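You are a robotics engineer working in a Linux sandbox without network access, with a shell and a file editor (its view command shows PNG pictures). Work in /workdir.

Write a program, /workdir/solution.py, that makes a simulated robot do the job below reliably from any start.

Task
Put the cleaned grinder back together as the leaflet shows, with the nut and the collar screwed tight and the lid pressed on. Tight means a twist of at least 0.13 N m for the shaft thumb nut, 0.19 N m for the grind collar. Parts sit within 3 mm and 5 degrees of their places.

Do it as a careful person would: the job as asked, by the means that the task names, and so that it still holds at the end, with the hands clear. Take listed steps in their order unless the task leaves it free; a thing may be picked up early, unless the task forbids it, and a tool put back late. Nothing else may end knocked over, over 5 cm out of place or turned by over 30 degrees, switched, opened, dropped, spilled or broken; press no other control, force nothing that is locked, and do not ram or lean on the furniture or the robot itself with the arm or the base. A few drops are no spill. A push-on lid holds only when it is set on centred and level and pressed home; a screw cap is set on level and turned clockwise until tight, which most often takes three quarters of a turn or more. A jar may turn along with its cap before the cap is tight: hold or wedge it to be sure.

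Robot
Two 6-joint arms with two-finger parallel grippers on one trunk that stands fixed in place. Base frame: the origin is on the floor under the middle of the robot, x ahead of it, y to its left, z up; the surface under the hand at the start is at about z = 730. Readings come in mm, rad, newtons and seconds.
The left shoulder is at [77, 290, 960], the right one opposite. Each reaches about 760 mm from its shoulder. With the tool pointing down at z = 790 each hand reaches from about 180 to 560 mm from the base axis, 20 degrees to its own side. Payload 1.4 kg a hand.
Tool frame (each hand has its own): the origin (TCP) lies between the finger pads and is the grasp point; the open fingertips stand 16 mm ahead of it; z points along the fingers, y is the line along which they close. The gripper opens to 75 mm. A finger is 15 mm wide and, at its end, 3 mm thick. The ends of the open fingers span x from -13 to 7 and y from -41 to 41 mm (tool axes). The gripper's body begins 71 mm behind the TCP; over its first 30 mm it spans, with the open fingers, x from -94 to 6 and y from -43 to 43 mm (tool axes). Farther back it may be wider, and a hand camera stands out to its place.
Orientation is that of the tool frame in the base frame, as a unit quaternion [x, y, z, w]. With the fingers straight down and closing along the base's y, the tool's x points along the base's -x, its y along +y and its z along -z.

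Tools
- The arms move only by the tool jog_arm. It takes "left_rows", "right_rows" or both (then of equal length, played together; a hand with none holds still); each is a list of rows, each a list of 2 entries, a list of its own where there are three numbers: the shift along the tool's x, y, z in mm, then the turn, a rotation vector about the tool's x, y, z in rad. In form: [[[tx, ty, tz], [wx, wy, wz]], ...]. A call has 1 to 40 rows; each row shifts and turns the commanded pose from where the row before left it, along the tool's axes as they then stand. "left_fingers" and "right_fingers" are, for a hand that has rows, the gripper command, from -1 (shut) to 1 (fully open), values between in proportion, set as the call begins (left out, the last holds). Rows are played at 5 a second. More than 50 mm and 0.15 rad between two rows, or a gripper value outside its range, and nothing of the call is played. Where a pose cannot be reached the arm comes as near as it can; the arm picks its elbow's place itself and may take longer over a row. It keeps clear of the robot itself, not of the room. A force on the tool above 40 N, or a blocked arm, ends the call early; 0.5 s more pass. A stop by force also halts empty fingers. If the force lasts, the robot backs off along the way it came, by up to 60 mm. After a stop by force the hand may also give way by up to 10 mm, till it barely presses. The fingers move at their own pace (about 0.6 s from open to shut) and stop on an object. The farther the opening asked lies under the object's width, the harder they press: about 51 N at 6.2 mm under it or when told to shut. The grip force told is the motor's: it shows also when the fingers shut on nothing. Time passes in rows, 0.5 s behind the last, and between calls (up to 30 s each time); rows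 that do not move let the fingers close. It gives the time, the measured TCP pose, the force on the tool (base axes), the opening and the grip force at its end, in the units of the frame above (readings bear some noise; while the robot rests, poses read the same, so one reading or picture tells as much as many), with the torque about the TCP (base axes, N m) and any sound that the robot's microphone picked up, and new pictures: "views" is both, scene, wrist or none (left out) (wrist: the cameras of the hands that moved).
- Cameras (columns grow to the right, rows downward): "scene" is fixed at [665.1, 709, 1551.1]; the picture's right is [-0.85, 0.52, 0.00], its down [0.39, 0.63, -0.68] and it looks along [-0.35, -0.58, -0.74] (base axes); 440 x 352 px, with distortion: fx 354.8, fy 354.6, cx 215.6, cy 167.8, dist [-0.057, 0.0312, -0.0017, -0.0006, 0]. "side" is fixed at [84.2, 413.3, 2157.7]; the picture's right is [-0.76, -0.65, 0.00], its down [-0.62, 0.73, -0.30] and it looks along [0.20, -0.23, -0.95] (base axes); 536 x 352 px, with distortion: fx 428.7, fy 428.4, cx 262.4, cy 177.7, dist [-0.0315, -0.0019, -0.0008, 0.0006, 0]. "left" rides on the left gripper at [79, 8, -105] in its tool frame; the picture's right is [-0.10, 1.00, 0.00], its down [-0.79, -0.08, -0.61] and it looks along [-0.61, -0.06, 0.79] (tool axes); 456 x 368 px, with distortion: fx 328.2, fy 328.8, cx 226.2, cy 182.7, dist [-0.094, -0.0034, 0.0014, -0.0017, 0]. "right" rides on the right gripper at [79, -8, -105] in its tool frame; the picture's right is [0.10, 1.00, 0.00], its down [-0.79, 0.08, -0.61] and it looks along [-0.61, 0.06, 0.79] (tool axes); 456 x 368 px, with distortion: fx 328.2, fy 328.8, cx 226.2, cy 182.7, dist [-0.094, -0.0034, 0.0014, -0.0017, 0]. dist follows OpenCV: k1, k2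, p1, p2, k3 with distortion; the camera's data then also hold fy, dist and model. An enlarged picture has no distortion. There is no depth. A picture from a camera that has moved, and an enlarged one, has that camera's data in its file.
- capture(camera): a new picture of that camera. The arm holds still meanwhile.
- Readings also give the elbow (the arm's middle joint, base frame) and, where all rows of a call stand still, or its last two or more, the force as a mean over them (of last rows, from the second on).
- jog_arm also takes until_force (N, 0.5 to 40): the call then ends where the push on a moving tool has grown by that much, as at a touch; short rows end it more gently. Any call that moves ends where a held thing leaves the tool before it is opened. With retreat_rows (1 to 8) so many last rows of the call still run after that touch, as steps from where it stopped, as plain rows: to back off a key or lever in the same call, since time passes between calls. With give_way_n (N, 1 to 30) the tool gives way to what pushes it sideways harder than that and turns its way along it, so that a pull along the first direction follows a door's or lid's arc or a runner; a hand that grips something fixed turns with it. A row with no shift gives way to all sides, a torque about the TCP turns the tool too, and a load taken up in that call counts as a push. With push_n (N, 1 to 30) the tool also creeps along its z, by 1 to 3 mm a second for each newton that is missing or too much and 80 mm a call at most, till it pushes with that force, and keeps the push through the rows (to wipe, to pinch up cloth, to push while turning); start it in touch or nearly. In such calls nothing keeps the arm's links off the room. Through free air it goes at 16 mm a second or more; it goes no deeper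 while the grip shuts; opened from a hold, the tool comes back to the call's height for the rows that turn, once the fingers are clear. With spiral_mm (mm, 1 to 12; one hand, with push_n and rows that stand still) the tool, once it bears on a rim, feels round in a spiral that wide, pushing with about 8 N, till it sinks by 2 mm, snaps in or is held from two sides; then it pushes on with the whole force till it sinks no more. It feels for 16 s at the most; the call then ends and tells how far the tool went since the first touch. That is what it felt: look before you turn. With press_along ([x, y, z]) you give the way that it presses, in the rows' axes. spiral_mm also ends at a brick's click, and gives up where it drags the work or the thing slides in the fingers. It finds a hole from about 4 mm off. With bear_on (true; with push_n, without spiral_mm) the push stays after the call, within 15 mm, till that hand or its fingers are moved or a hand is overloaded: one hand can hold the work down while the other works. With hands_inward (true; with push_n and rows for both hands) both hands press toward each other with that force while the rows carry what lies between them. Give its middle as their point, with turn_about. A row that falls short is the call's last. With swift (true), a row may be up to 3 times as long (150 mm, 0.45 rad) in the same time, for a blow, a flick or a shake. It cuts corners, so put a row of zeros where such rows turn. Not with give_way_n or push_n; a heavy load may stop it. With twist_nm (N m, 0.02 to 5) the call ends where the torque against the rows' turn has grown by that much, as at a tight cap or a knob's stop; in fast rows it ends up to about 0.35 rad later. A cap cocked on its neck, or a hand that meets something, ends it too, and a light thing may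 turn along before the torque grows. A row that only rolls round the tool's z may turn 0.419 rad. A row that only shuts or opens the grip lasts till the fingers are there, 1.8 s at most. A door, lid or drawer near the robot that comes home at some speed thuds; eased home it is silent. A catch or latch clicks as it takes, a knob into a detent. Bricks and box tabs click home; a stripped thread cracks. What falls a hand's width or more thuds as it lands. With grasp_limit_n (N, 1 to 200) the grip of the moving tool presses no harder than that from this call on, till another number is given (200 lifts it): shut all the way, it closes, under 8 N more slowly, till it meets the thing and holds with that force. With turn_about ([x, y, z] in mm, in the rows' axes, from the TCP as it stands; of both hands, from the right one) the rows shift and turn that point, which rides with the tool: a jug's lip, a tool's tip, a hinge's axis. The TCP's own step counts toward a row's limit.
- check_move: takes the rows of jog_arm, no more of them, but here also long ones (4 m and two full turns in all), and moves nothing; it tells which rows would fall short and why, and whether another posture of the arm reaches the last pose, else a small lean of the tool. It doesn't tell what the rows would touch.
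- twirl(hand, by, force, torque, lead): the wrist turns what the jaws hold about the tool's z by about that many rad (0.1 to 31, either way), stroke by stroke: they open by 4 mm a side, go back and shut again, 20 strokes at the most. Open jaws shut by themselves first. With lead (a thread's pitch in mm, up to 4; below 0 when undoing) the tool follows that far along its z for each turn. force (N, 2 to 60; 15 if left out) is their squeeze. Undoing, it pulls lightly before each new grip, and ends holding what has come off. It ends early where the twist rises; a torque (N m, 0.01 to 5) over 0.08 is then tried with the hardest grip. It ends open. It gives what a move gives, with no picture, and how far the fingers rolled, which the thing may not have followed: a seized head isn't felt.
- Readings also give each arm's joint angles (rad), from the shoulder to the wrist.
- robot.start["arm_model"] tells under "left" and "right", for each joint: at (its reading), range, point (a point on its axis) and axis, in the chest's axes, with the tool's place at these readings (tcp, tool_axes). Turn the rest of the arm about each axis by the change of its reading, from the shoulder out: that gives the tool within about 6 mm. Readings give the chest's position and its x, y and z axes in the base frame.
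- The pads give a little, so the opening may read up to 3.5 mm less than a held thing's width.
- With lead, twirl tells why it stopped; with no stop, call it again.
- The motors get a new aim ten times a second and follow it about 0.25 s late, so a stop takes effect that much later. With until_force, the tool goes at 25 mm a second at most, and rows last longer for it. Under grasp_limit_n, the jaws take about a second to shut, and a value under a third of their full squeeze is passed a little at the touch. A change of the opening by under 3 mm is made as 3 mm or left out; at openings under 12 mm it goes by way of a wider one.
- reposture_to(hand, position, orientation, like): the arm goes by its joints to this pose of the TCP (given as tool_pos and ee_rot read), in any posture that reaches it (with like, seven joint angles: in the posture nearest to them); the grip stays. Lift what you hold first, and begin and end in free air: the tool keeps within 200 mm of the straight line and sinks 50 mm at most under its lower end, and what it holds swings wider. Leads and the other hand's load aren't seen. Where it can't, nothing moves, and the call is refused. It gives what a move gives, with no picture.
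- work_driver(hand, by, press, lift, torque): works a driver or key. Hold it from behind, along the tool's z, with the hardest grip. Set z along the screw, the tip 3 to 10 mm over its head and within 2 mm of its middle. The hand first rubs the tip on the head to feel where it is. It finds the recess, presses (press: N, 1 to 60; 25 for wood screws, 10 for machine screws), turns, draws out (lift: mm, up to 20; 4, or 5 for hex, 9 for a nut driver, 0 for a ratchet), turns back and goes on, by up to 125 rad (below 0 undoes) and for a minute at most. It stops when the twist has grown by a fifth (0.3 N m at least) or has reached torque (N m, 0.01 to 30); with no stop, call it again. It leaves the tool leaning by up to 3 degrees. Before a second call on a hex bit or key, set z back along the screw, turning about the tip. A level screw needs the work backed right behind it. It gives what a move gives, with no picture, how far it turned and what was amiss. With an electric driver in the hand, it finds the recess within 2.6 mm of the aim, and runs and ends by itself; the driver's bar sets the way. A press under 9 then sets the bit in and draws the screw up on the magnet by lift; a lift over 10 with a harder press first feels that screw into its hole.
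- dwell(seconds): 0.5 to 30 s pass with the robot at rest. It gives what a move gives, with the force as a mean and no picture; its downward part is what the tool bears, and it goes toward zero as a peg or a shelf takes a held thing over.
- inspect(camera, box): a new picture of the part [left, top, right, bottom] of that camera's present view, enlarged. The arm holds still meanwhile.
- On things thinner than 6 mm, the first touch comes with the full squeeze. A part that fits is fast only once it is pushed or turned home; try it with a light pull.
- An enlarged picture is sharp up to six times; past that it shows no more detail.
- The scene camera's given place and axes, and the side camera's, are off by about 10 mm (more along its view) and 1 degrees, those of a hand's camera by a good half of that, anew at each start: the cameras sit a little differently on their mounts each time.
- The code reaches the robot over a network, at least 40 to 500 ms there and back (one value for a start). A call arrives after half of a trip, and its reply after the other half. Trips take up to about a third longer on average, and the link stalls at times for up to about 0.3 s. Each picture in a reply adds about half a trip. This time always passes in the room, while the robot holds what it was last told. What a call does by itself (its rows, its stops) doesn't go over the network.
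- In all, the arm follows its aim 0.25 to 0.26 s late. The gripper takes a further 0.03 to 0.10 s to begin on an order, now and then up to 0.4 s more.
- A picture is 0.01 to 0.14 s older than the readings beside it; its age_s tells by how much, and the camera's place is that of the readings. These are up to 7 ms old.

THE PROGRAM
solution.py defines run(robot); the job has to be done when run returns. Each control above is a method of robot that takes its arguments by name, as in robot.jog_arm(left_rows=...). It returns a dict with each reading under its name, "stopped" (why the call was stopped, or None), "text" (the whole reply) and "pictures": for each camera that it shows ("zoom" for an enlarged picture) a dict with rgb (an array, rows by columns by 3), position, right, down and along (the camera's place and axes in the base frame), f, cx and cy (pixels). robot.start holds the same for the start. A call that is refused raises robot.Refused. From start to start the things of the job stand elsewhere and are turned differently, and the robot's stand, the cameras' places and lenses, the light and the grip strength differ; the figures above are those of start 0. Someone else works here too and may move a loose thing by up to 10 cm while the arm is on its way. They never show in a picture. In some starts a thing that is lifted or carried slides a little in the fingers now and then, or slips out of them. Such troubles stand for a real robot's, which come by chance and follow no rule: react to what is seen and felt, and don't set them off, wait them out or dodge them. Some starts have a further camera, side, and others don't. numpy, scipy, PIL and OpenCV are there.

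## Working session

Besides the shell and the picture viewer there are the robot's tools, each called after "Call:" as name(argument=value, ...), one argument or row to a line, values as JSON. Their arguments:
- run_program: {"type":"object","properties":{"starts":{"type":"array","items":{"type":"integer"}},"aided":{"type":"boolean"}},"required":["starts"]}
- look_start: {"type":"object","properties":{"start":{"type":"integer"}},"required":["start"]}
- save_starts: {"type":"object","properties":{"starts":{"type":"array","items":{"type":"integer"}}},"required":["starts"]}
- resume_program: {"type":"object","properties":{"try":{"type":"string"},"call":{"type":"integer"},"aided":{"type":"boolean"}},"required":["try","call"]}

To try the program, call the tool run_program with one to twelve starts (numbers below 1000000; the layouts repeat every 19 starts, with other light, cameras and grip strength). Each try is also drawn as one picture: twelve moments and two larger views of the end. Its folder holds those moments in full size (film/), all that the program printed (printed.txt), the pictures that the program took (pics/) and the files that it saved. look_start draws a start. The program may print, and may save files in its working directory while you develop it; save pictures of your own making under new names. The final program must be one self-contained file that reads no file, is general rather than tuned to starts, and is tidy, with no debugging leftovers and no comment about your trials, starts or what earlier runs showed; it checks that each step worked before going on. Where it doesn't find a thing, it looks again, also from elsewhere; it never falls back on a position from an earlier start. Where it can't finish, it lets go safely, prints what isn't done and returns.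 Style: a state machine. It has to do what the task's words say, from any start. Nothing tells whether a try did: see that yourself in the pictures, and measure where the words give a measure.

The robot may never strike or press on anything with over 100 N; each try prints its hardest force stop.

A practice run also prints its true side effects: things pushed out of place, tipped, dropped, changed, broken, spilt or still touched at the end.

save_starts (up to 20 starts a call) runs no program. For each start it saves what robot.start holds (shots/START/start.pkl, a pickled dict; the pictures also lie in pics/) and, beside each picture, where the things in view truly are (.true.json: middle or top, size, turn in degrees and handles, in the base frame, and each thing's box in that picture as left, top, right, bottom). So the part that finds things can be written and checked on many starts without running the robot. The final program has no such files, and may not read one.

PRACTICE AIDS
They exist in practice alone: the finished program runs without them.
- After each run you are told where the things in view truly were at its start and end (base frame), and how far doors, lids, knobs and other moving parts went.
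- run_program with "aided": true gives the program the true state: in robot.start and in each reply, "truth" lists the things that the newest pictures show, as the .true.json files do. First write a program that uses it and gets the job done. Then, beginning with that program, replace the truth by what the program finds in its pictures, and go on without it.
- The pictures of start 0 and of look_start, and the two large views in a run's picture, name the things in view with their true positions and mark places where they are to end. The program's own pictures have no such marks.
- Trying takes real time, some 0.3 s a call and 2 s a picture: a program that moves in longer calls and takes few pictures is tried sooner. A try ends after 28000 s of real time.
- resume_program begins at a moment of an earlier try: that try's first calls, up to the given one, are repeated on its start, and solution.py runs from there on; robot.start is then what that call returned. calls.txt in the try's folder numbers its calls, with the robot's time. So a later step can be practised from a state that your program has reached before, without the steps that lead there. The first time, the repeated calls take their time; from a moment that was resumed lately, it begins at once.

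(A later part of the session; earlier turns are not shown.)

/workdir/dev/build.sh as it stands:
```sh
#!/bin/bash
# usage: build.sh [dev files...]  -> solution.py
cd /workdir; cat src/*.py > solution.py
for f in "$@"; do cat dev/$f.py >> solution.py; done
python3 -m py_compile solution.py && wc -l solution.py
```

```bash
cd /workdir && cp -r src bak/src_2340 && dev/build.sh dbg e_common e_job x && cat dev/x.py dev/dbg.py dev/e_job.py dev/e_common.py | head -220
```

```text
3191 solution.py

LIMIT = 6500; STOP_AFTER = None; SAVE_SEARCH = False
traced(Fitter, 'reconcile', lambda s, r, t, part, arms: truth_err(part))
def pull(b):
    lid = next(p for p in b.parts if p.kind == 'lid'); way = b.body.frame[:3, 2]
    def peek(arm):
        b.compare(arm, lid); return truth_of('bellows')[0][0][2]
    onward = b.families(lid, b.to_seat(lid)); g = b.plan_grasp(lid, lid.frame, b.arms, onward)
    g = b.close_on(lid, g, lambda arms: b.plan_grasp(lid, lid.frame, arms, onward)); arm = g.arm; b.hold(arm, lid, g)
    z0 = peek(arm); start = arm.frame
    for k in range(3):
        arm.slide(2.5 * way); z1 = peek(arm)
        if arm.frame[2, 3] - start[2, 3] > 3: break
    say('PULL hand %.1f bellows %.1f' % (arm.frame[2, 3] - start[2, 3], z1 - z0))
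    arm.advance(shift(z=-1) @ start); b.let_go(arm, b.body, way, 35)
_finish = Job.finish
def finish(self):
    if len(self.done) == len(self.parts):
        try: pull(self)
        except Exception as e: say('pull failed', e)
    return _finish(self)
Job.finish = finish

# ======== debugging hooks (not part of the final program)
import pickle, time, os, traceback
np.set_printoptions(precision=2, suppress=True, linewidth=200)
NAMES = {"body": "blue grinder body", "cup": "catch cup", "chute": "grinder chute", "sweeper": "brass sweeper", "cone": "cone burr", "spacer": "white spacer", "nut": "shaft thumb nut", "spring": "carrier spring", "carrier": "red burr carrier", "ring": "ring burr", "collar": "grind collar", "guard": "orange bean guard", "hopper": "blue hopper", "bellows": "rubber bellows", "lid": "walnut bellows lid"}
DBG = dict(n=0, truth=None, calls=0, t=0, log=[], t0=time.time(), text=False)
_print = print
def print(*a):
    with open('dbg.txt', 'a') as f: _print(*a, file=f)
def say(*a): print(*a); _print(*a)
class Spy:
    def __init__(s, r): s._r = r; s.start = r.start; s.Refused = r.Refused; DBG['truth'] = r.start.get('truth'); DBG['last'] = r.start
    def __getattr__(s, name):
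        f = getattr(s._r, name)
        def call(**k):
            DBG['calls'] += 1
            o = f(**k); DBG['t'] = o.get('time', DBG['t']); DBG['last'] = o
            if o.get('truth'): DBG['truth'] = o['truth']
            extra = [l for l in o['text'].split('\n') if l.strip() and not l.startswith(('left_', 'right_', 'chest', 'time', 'picture', 'truth', 'left joints allow', 'right joints allow'))]
            if name not in ('inspect', 'capture', 'check_move') and (extra and DBG['text'] or o.get('stopped') or any(w in o['text'] for w in ('sound', 'reach', 'thud', 'click', 'crack'))):
                print('   [%d %s]' % (DBG['calls'], name), ' | '.join(extra)[:400], 'STOP:%s' % o['stopped'] if o.get('stopped') else '')
            return o
        return call
def stamp(): return '[c%d t%.0f r%.0f]' % (DBG['calls'], DBG['t'], time.time() - DBG['t0'])
def truth_err(thing):
    if not DBG['truth'] or thing.kind not in NAMES: return ''
    ts = [t for t in DBG['truth'] if t['name'] == NAMES[thing.kind]]
    if not ts: return 'no truth'
    m = apply(thing.frame, (38.7, 0, 87)) if thing.kind == 'body' else thing.middle
    t = min(ts, key=lambda t: norm(m - t['centre']))
    return 'err %s tilt %.1f/%s' % (np.round(m - t['centre'], 1), angle_between(thing.frame[:3, 2], UP) / DEG, t.get('tilt'))
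def jpg(v):
    if not hasattr(v, 'jpg'): v.jpg = cv2.imencode('.jpg', v.rgb, [1, 96])[1]
    return v.jpg
def mark(view, shape, frame, covers, colour):
    if not hasattr(view, 'canvas'):
        view.canvas = cv2.resize(np.ascontiguousarray(view.rgb[..., ::-1]), None, fx=1.5, fy=1.5, interpolation=cv2.INTER_CUBIC); DBG['n'] += 1; view.n = DBG['n']; view.label = ''
    p, _ = view.edges(shape, frame, covers)
    for u in view.project(apply(frame, p)): cv2.circle(view.canvas, tuple(((u + 0.5) * 24 - 8).astype(int)), 12, colour, -1, cv2.LINE_AA, 4)
def flush(view, label):
    view.label += ' ' + label
    im = np.ascontiguousarray(view.canvas[::-1, ::-1] if getattr(view, 'flip', True) else view.canvas).copy(); cv2.putText(im, '%d%s' % (view.n, view.label), (3, 20), 0, 0.7, (0, 255, 255), 2)
    os.makedirs('dbg', exist_ok=True); cv2.imwrite('dbg/%03d.jpg' % view.n, im, [1, 90])
_fit = Bench.fit
def fit_dbg(self, view, camera, thing, shape=None, covers=None, **k):
    if hasattr(view, "hands") or thing.kind == "board": return _fit(self, view, camera, thing, shape, covers, **k)
    before = thing.frame; rel0 = inverse(camera.frame) @ before
    r = _fit(self, view, camera, thing, shape, covers, **k)
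    view.frame = camera.frame
    mark(view, shape or thing.shape, thing.frame, self.covers(thing) if covers is None else covers, (0, 255, 0) if r else (0, 0, 255))
    flush(view, '%s:%s' % (thing.kind, '%.2f' % r.score if r else 'X'))
    c = (shape or thing.shape).points.mean(axis=0) if thing.kind != 'body' else np.array([0, 0, 150.])
    d = apply(inverse(camera.frame) @ thing.frame, c) - apply(rel0, c)
    print('   pic%d %s %s %s moved(cam) %s %s' % (view.n, getattr(camera.holder, 'side', 'scene')[0], thing.kind, '%.2f/%d' % (r.score, r.count) if r else 'FAIL', np.round(d, 1), truth_err(thing)))
    DBG['log'].append(dict(n=view.n, kind=thing.kind, pic=dict(jpg=jpg(view), f=view.f, cx=view.middle[0], cy=view.middle[1], position=view.eye.copy(), right=view.frame[:3, 0], down=view.frame[:3, 1], along=view.frame[:3, 2]), frame=thing.frame, ok=bool(r), hands=[(a.gap, a.frame) for a in self.arms], things=[(t.kind, t.frame) for t in self.things], truth=DBG['truth']))
    return r
Bench.fit = fit_dbg
def shot(bench, arm, points=None, spare=10, label='shot'):
    v = bench.snap(arm, points, spare); mark(v, Shape(), np.eye(4), (), (0, 0, 0)); flush(v, label); print('   pic%d %s' % (v.n, label))
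    DBG['log'].append(dict(n=v.n, kind=label, pic=dict(jpg=jpg(v), f=v.f, cx=v.middle[0], cy=v.middle[1], position=v.eye.copy(), right=v.frame[:3, 0], down=v.frame[:3, 1], along=v.frame[:3, 2]), hands=[(a.gap, a.frame) for a in bench.arms], things=[(t.kind, t.frame) for t in bench.things], truth=DBG['truth']))
    return v
def save_log(): pickle.dump(DBG['log'], open('log.pkl', 'wb'))
def from_truth(bench, truth):
    out = {}
    for t in truth:
        kind = [k for k, n in NAMES.items() if n == t['name']]
        if not kind: continue
        kind = kind[0]; S = SHAPES[kind]; tl = 0.002 if t['tilt'] < 1 else 0.3
        if kind == 'body': F = shift(*t['centre']) @ spin(z=(t['yaw'] - 90) * DEG) @ shift(-38.7, 0, -87); sp = [5, 5, .3 if t['tilt'] < 1 else 5, tl / 3, tl / 3, 0.03]
        else:
            F = shift(*t['centre']) @ spin(z=t['yaw'] * DEG) @ shift(z=-(S.low[2] + S.high[2]) / 2); sp = [4, 4, .3 if t['tilt'] < 1 else 3, tl, tl, 0.5]
        th = bench.add(kind, F, sp); out.setdefault(kind, []).append(th)
        if kind == 'spacer' and abs(t['centre'][2] - 750) < 1: out['board'] = [bench.add('board', shift(t['centre'][0] + 20, t['centre'][1] - 375, 740), [3, 3, .1, .001, .001, .01])]
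    return out
def traced(cls, name, show):
    f = getattr(cls, name)
    def g(self, *a, **k):
        t = time.process_time(); r = f(self, *a, **k); x = show(self, r, time.process_time() - t, *a, **k)
        if x is not None: print('   ' + name, x)
        return r
    setattr(cls, name, g)
traced(Arm, 'glide', lambda s, r, t, goal, way, gain, **k: 'miss %s bias %s' % (goal[:3, 3] - s.frame[:3, 3], s.bias))
traced(Arm, 'advance', lambda s, r, t, goal, *a, **k: 'miss %s' % (goal[:3, 3] - s.frame[:3, 3]))
traced(Arm, 'wiggle', lambda s, r, t, goal, *a, **k: 'miss %s' % (goal[:3, 3] - s.frame[:3, 3]))
traced(Arm, 'settle', lambda s, r, t, goal, *a, **k: 'miss %s bias %s' % (goal[:3, 3] - s.frame[:3, 3], s.bias))
traced(Arm, 'grip', lambda s, r, t, *a, **k: '%s -> %.1f read-aim %s' % (a, s.gap, s.told[:3, 3] - s.aim[:3, 3]))
def once(x):
    if x != DBG.get('once'): DBG['once'] = x; return x
traced(Fitter, 'offset', lambda s, r, t, *a: once('%s tilt %.1f' % (r[0], r[1] / DEG)))
traced(Planner, 'plan_grasp', lambda s, g, t, part, F, *a: None if norm(F - part.frame) > 1e-6 else '%.1fs %s' % (t, g and (g.arm.side, round(float(g.cost), 2), float(g.width), float(g.opening), 'pitch %.0f/%.0f' % (angle_between((F @ g.local)[:3, 2], -UP) / DEG, angle_between(g.local[:3, 2], -UP) / DEG), 'pad %s' % apply(g.local, PAD))))
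class Pk(pickle.Pickler):
    def persistent_id(s, o): return 'robot' if isinstance(o, Spy) else (('trunk' if o is SHAPES['trunk'] else 'hand') + '!') if isinstance(o, Shape) else o.__name__ if isinstance(o, type) and globals().get(o.__name__) is o else None
def checkpoint(b, tag):
    with open('cp_%s.pkl' % tag, 'wb') as f: Pk(f).dump(b)
    say('CHECKPOINT', tag, 'call', DBG['calls'], stamp())
def restore(robot, path):
    class U(pickle.Unpickler):
        def persistent_load(s, p): return robot if p == 'robot' else SHAPES['trunk'] if p == 'trunk!' else hand_shape(0) if p == 'hand!' else globals()[p]
    return U(open(path, 'rb')).load()
traced(Fastener, 'lag', lambda s, r, t, arm: once('%.2f F %s gap %.1f' % (r / DEG, arm.force, arm.gap)))
traced(Fastener, 'plan_strokes', lambda s, r, t, part: '%.1fs %s pitch %.0f range %.2f' % (t, r[0].side, angle_between(r[1][:3, 2], -UP) / DEG, r[2][0] - r[2][1]))
traced(Fastener, 'turn', lambda s, r, t, arm, part, local, angles, heights, *a, **k: '%s %s %s pad %s bias %s %s' % (np.array(angles), np.array(heights), a, apply(inverse(s.body.frame) @ arm.frame, PAD), arm.bias, truth_of(part.kind)))
def truth_of(kind): return [(t['centre'], t['yaw'], t['tilt']) for t in DBG['truth'] or [] if t['name'] == NAMES[kind]]
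traced(Arm, 'lean', lambda s, r, t, point, force: 'ask %s F %s z %.1f' % (force, s.force, s.frame[2, 3]) if point is TIP else None)
traced(Fastener, 'press', lambda s, r, t, *a: 'done')
traced(Planner, 'plan_tug', lambda s, r, t, *a: '%s %.1fs' % (r, t))
traced(Planner, 'stages', lambda s, r, t, *a: '%s %.1fs' % ({tuple(np.round(k, 1).tolist()): v[0] for k, v in r.items()}, t))
traced(Fitter, 'set_down', lambda s, r, t, part: 'at %s up %s %.1fs' % (part.middle, part.frame[2, :3], t))

LIMIT = 5400
STOP_AFTER = None; SAVE_SEARCH = False
traced(Finder, 'locate', lambda s, f, t, kind, *a: '%s %.2f shown %.1f at %s %.1fs' % (kind, f.merit, f.shown, f.place, t))
traced(Finder, 'peer', lambda s, v, t, place, *a: '%s %s %s' % (place, v and v.arm.side, stamp()))
traced(Fitter, 'misfit', lambda s, r, t, part: '%.2f true %s' % (r, true_rel(s, part.kind)))
traced(Fitter, 'confirm', lambda s, r, t, *a: '%s' % r)
ALL = {}
_pan = Bench.panorama
def pan(self, arm):
    v = _pan(self, arm); DBG['pan'] = DBG.get('pan', 0) + 1; os.makedirs('pan', exist_ok=True)
    cv2.imwrite('pan/%02d.jpg' % DBG['pan'], v.rgb[::-1, ::-1, ::-1], [1, 92])
    return v
Bench.panorama = pan
def true_rel(b, kind):
    T = DBG['truth'] or []
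    for t in T:
        if t['name'] == NAMES['body']: DBG['tb'] = t
    tb = DBG.get('tb')
    if not tb: return ''
    R = spin(z=(tb['yaw'] - 90) * DEG)[:3, :3] if tb['tilt'] < 1 else b.body.frame[:3, :3]; S = SHAPES[kind]
    return [(np.round((np.array(t['centre']) - tb['centre']) @ R + (38.7, 0, 87 - (S.low[2] + S.high[2]) / 2), 1).tolist(), t['tilt']) for t in T if t['name'] == NAMES[kind] and norm(np.subtract(t['centre'], tb['centre'])[:2]) < 90]
def dump(b, path):
    try:
        with open(path, 'wb') as h: Pk(h).dump(b)
    except Exception as e: print('DUMP FAILED', e)
def staged(name):
    f = getattr(Job, name)
    def g(self):
        print('== %s %s %s' % (name, self.part and self.part.kind, stamp()))
        if name == 'choose':
            dump(self, 'cp_%02d.pkl' % len(self.done))
            print('CHECKPOINT', len(self.done), 'call', DBG['calls'] + DBG.get('base', 0))
            if STOP_AFTER is not None and len(self.done) >= STOP_AFTER: return None
        if name == 'search' and not self.part and SAVE_SEARCH:
            dump(self, 'search.pkl')
        if name in ('give_up', 'finish'): say(name, len(self.done), stamp())
        return f(self)
    setattr(Job, name, g)
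for name in 'look_over search choose fetch draw_out lay_aside seat check tighten press_lid verify recover give_up finish'.split(): staged(name)
_meet = Job.meet
def meet(self, setback, state):
    say('! %s: %s %s' % (self.part and self.part.kind, str(setback)[:90], stamp())); print(''.join(traceback.format_tb(setback.__traceback__)[2:][-3:])[:700])
    DBG['sb'] = DBG.get('sb', 0) + 1
    if DBG['sb'] < 25:
        dump(self, 'sb_%02d.pkl' % DBG['sb'])
    print('SETBACK', DBG['sb'], 'call', DBG['calls'] + DBG.get('base', 0))
    return _meet(self, setback, state)
traced(Arm, 'objection', lambda s, r, t, path: '%s %s' % (s.side, r[:120]) if r else None)
traced(Bench, 'go', lambda s, r, t, arm, *a: '%s %s %.1fs' % (arm.side, r, t) if t > 3 or not r else None)
Job.meet = meet
def work(robot): Job(robot).run()

LIMIT = 600
class Timeout(BaseException): pass
def watchdog(seconds):
    import threading, signal, sys
    def hard():
        print('WATCHDOG hard exit'); sys.stdout.flush(); os._exit(3)
    t = threading.Timer(seconds + 60, hard); t.daemon = True; t.start()
    try:
        def h(*a): raise Timeout()
        signal.signal(signal.SIGALRM, h); signal.alarm(int(seconds))
    except ValueError: print('no alarm')
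    return t
def run(robot):
    t = watchdog(LIMIT); robot = Spy(robot)
    try: work(robot)
    except (Exception, Timeout): print(traceback.format_exc()); say(traceback.format_exc().split('\n')[-2][:200])
    save_log(); say(stamp()); t.cancel()
```

```bash
cd /workdir && cat src/i_skills.py
```

```text
# ---------------------------------------------------------------- taking, seating and setting down parts

class Lost(Setback):
    """A thing is not where it was."""

    def __init__(self, thing):
        super().__init__(f"the {thing.kind} is not where it was")
        self.thing = thing


def level_axes(shape, frame):
    """The room's axes at the middle of a shape, in the shape's own frame."""
    return pose(frame[:3, :3].T, (shape.low + shape.high) / 2)


def depth_in(part, hand, way):
    """How far a part stands out over the pads of a hand with this pose, in a direction."""
    return (apply(part.frame, part.shape.points) @ way).max() - apply(hand, PAD) @ way


class Fitter(Planner):
    """The hands' skills."""

    MARKS = ("collar", "hopper", "bellows")

    def look_for(self, arm, part):
        """Look at a part that a hand is about to take.  Tells whether it was found; None if the camera cannot see it."""
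        return self.sight(arm, [part])[0] if self.in_sight(arm, part) else None

    def close_on(self, part, grasp, plan):
        """Shut the fingers on a part, with the grasp planned anew as it is seen better.  Returns that grasp."""
        seen = False
        for look in range(3):
            arm, goal = grasp.arm, part.frame @ grasp.local
            hover = shift(*(self.HOVER * way_out(goal))) @ goal
            distance, angle = gap_between(arm.frame, hover)
            if look and distance < 12 and angle < 0.1:
                break
            self.travel(arm, hover, grasp.opening)
            found = self.look_for(arm, part)
            if found is False and not part.holder:
                part.loosen(1.4 * np.array(leeway_of(part.kind, part.frame)), level_axes(part.shape, part.frame))
                found = self.look_for(arm, part)
            if found is False:
                raise Lost(part)
            seen, grasp = seen or found, plan([arm]) if look < 2 else grasp
            if not grasp:
                raise Setback(f"the {part.kind} cannot be taken as planned")
        goal = part.frame @ grasp.local
        clear = min(depth_in(part, goal, way_out(goal)) + 11, self.HOVER)
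        arm.settle(shift(*(clear * way_out(goal))) @ goal, (max(grasp.opening - 10, 0), grasp.opening), 1.6)
        if (grasp.width < 25 or not seen) and self.look_for(arm, part) is False and not seen:
            raise Lost(part)
        arm.settle(part.frame @ grasp.local, (grasp.opening, grasp.width + 5), 1.0 + 0.02 * grasp.width)
        arm.grip(0, RECIPES[part.kind].force)
        return grasp

    def take(self, part, grasp, onward):
        """Pick a part up from the table or from the grinder."""
        grasp = self.close_on(part, grasp, lambda arms: self.plan_grasp(part, part.frame, arms, onward))
        arm, way, rise = grasp.arm, way_out(part.frame @ grasp.local), 30
        if abs(arm.gap - grasp.width + 1) > min(4, 0.6 * grasp.width):
            raise Setback(f"the fingers missed the {part.kind}") if part.holder else Lost(part)
        if part.holder is self.body:
            way, rise = self.body.frame[:3, 2], RECIPES[part.kind].guide + 8
        self.hold(arm, part, grasp)
        arm.slide(rise * way)

    def tug(self, part):
        """Pinch a part that offers no proper grasp, and draw it to a freer place.  It may turn on the way."""
        pinches = Pinches(part)

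        def plan(arms):
            return self.plan_grasp(part, part.frame, arms, lambda *_: 0, pinches)

        grasp = plan(self.arms)
        if not grasp or self.close_on(part, grasp, plan).arm.gap < 2:
            raise Lost(part)
        arm, rise = grasp.arm, BOARD + 9 - apply(part.frame, sole(part.shape))[:, 2].min()
        arm.load, arm.width = part, arm.gap
        part.hand_over(arm, (2, 2, 1, 0.1, 0.1, 0.2), level_axes(part.shape, part.frame))
        arm.slide(rise * UP + 5 * unit((arm.chain.base - part.middle) * (1, 1, 0)), 4)
        arm.slide(self.plan_tug(arm))
        arm.slide(-8 * UP, 4)
        self.let_go(arm, None, UP, 35, grasp.opening)
        self.lay(part, settled(part.kind, part.frame))

    def hold(self, arm, part, grasp):
        """The fingers have shut on a part: it has come to their middle and lies along the pads."""
        arm.load, arm.width = part, arm.gap
        centre, line = grasp.grip[:3, 3], grasp.grip[:3, 2]
        unsure = angle_between(part.frame[:3, 2], UP) > 0.1 or grasp.width < 8
        part.hand_over(arm, (0.4, 0.4, 0.3, 0.03, 0.03, 0.06) * np.array(3 if unsure else 1), centre)
        closing = np.r_[part.local[1, :3], 0, 0, 0]
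        self.belief.rewrite(part.span, np.eye(len(self.belief.mean))[part.span], 9 * np.outer(closing, closing))
        lines = [line, grasp.grip[:3, 0]] if centre[0] and part.kind == "chute" else [line]
        jacobian = [closing[:3] @ adjoint(shift(*-centre))[:3], *(np.r_[0, 0, 0, np.cross(line, closing[:3])] for line in lines)]
        miss = np.r_[-apply(part.local, centre)[1], -np.dot(lines, closing[:3])]
        self.belief.constrain(jacobian @ part.jacobian_from(arm), miss, [0.2 + 0.6 * unsure] + [0.02] * len(lines))

    def see_held(self, arm, look):
        """Look at a held part; it is sought more widely if it has slid in the fingers."""
        part, local = arm.load, arm.load.local
        pads = inverse(local) @ shift(*PAD)
        for spread in ((2.5, 0.4, 2.5, 0.05, 0.2, 0.05), (4, 0.6, 4, 0.12, 0.35, 0.12), None):
            if look() is not False:
                return
            if spread:
                part.loosen(spread, pads)
        part.put(arm.frame @ local, (1, 0.5, 1, 0.03, 0.05, 0.03), arm, pads)
        raise Setback(f"the {part.kind} is not in the fingers as it was")

    def reconcile(self, part, arms):
        """Seek a held part afresh with both cameras, led by the one that has missed it.  The old pose stands unless both find it."""
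        kept = part.anchor, self.belief.mean.copy(), self.belief.cov.copy()
        part.loosen((3, 0.5, 3, 0.06, 0.22, 0.06), inverse(part.local) @ shift(*PAD))
        if not all(self.sight(arm, [part])[0] for arm in arms):
            part.anchor, self.belief.mean, self.belief.cov = kept

    def post_watcher(self, arm, part, descent):
        """Bring the other hand's camera where it sees a held part come down, from the side.  Returns that arm, or None."""
        watcher, middle = self.other(arm), part.middle
        points = apply(part.frame, probes(part.shape)[::3, :3])
        covers = self.covers(part, ()) + [(hand_shape(round(arm.gap)), shift(*descent) @ arm.frame, 0.8)]

        def merit(eye):
            angle = angle_between(eye - middle, arm.camera.frame[:3, 3] - middle)
            shown = (self.showing(points, eye, part, [arm]) + 2 * (1 - hidden_by(covers, points + descent, eye).mean())) / 3
            return min(1, 1.25 * shown) ** 1.5 * min(1, math.sin(angle) / 0.75)

        local = apply(inverse(watcher.camera.frame), middle)
        if (150 < local[2] < 340 and angle_between(local, (0, -0.2, 1)) < 0.25 and merit(watcher.camera.frame[:3, 3]) > 0.7
                and self.room(watcher).from_robot(watcher.q) > 30):
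            return watcher
        frame = self.viewpoint(watcher, middle, (250, 300, 350), merit, (25, 35, 12, 45), 45)
        return watcher if frame is not None and self.go(watcher, frame, 75) else None

    def compare(self, arm, part):
        """Look at a part and the grinder in one picture.  Returns the part's fit, False or None."""
        marks = [thing for thing in self.things if thing.holder is self.body and thing is not part and thing.kind in self.MARKS]
        things = [self.body, *sorted(marks, key=lambda thing: thing.local[2, 3])[-2:], part]
        seat = RECIPES[part.kind].seat
        seat = apply(self.body.frame, seat if part.kind in ("cup", "chute") else (0, 0, seat[2] - 8 if marks else 135))
        around = seat + 42 * np.array([(1, 0, 0), (-1, 0, 0), (0, 1, 0), (0, -1, 0), (0, 0, -0.4)])
        points = np.vstack([apply(part.frame, part.shape.points), around])
        *known, found = self.sight(arm, things, points, 3)
        if False in known and not any(known):
            slant = angle_between(self.body.frame[:3, 2], UP)
            self.body.loosen((8, 8, 0.3 + 20 * slant, 0.002 + slant / 5, 0.002 + slant / 5, 0.15), (25, 0, 0))
            if not any(self.sight(arm, things[:-1])):
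                raise Lost(self.body)
            found = self.sight(arm, things, points, 3)[-1]
        return found

    def offset(self, part, seat):
        """A part's place relative to a seat, and its tilt."""
        relative = inverse(self.body.frame @ seat) @ part.frame
        return relative[:3, 3], angle_between(relative[:3, 2], UP)

    def insert(self, arm, part):
        """Bring a held part down into its place, or onto its thread.  Returns the seat."""
        recipe, clear = RECIPES[part.kind], RECIPES[part.kind].guide + 3
        way = self.body.frame[:3, 2]

        def goal():
            return self.body.frame @ seat @ inverse(part.local)

        for look in range(3):
            best = self.to_seat(part, False)(arm, inverse(part.local), arm.gap + 1)
            if not best:
                raise Setback(f"the {part.kind} cannot be seated as it is held")
            _, place, drop = best
            seat = place @ shift(*-recipe.gives * unit(apply(inverse(part.local), PAD) * (1, 1, 0)))
            hover = shift(*((clear + arm.RUN_UP) * way)) @ goal()
            distance, angle = gap_between(arm.frame, hover)
            if look and distance < 12 and angle < 0.1:
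                break
            self.travel(arm, hover)
            self.see_held(arm, lambda: self.compare(arm, part))
        watcher = self.post_watcher(arm, part, -arm.RUN_UP * way)
        if watcher and recipe.width < 25 and self.compare(watcher, part) is False:
            self.reconcile(part, (watcher, arm))

        def look():
            fits = [self.compare(camera, part) for camera in (watcher, arm) if camera]
            return any(fits) or (False if False in fits else None)

        def height():
            return self.offset(part, seat)[0][2]

        def astray():
            return norm(self.offset(part, seat)[0][:2])

        for attempt in range(5):
            arm.line_up(goal, way, clear, 0.8, lambda: self.see_held(arm, look))
            for level in sorted({max(recipe.guide - 3.5, drop - 1), max(recipe.guide - 8, drop - 1), drop - 1})[::-1]:
                if height() > level:
                    arm.advance(shift(*(level * way)) @ goal(), 2 if level > recipe.guide - 9 else 4)
                for _ in range(2):
                    if height() > max(level + 1.2, drop + 0.8) and astray() < 5:
                        arm.wiggle(shift(*((height() - 1) * way)) @ goal(), 1.8 + 0.4 * attempt, -1.5 * way)
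                if height() > level + 3 or astray() > 5:
                    break
            part.loosen((0.5, 0.5, 1, 0.04, 0.04, 0.03), apply(inverse(part.local), PAD))
            look()
            if height() < recipe.rest + recipe.drop + 1.5 and astray() < 2.8:
                return place
            arm.slide(max(clear + 4 - height(), 5) * way, 5)
            if watcher and self.compare(watcher, part) is False:
                self.reconcile(part, (watcher, arm))
            elif attempt:
                part.loosen(np.array([1, 0.2, 1, 0.01, 0.02, 0.01]) * min(2, recipe.guide / 3, norm(part.shape.high) / 20),
                            inverse(part.local) @ shift(*PAD))
        raise Setback(f"the {part.kind} does not go in")

    def let_go(self, arm, holder, way, rise, opening=13):
        """Open the fingers and leave; the part stays with a holder, or in the room."""
        part = arm.load
        arm.follow([arm.q])
        arm.grip(max(arm.gap + 6, opening))
        arm.load = None
        part.hand_over(holder, (1, 1, 1, 0.03, 0.03, 0.05))
        self.leave(arm, way, max(rise, depth_in(part, arm.frame, way) + 22))

    def set_down(self, part):
        """Lay a held part on a free place of the board; it is let go askew if the hand has no room otherwise."""
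        arm, destination = part.holder, self.to_board(part, (0, 6, -6, 12, -12, 30, -30, 50, -50))
        for _ in range(3):
            before = part.local
            way = destination(arm, inverse(before), arm.gap + 1)
            if not way:
                raise Setback(f"no place to set the {part.kind} down")
            frame, goal = way[1:]
            self.travel(arm, shift(z=8 + arm.RUN_UP) @ lowered(part.shape, goal @ before, BOARD) @ inverse(before))
            with contextlib.suppress(Setback):
                self.see_held(arm, lambda: self.sight(arm, [part])[0])
            if gap_between(before, part.local)[1] < 0.1:
                break
        goal = lowered(part.shape, goal @ part.local, BOARD) @ inverse(part.local)
        arm.glide(shift(z=8) @ goal, UP, 0)
        arm.advance(shift(z=-1) @ goal)
        self.let_go(arm, None, UP, 35)
        self.lay(part, shift(*(part.middle - apply(frame, (part.shape.low + part.shape.high) / 2)) * (1, 1, 0)) @ frame)

    def lay(self, part, frame):
        """A part should now lie on the board in about this pose."""
        part.put(frame, leeway_of(part.kind, frame), None, level_axes(part.shape, frame))

    def confirm(self, part, enough, afresh=False):
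        """Look at a part on the grinder till enough cameras have found it.  Tells whether any has; None if none sees it."""
        fits = []
        for moving, arm in itertools.product((afresh, True), self.arms):
            if sum(map(bool, fits)) >= (1 if moving and not afresh else enough):
                break
            if self.face(arm, part) if moving else self.in_sight(arm, part):
                fits.append(self.compare(arm, part))
                if fits[-1] is False and fits.count(False) == 2 and not any(fits):
                    part.loosen((3, 3, 8, 0.2, 0.2, 0.2), level_axes(part.shape, np.eye(4)))
        return any(fits) or (False if False in fits else None)

    def nearest_seat(self, part):
        local = inverse(self.body.frame) @ part.frame
        return min(self.seats(part), key=lambda seat: np.dot(gap_between(seat, local), (1, 20)))

    def misfit(self, part):
        """How far a part on the grinder is from its place, as a share of what is allowed."""
        recipe = RECIPES[part.kind]
        seat = self.nearest_seat(part) @ twist(recipe.droop)
        place, tilt = self.offset(part, seat)
        turn = gap_between(seat, part.local)[1] if recipe.turns < 24 else tilt
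        leeway = 5 * DEG + 1.2 / (part.shape.high - part.shape.low).max()
        if part.kind == "spring":
            return max(norm(place[:2]) / 4.5, place[2] / 3, turn / (2 * leeway))
        return max(norm(place[:2]) / 2.8, -place[2] / 3, (place[2] - recipe.rest) / 2.5, turn / leeway)
```

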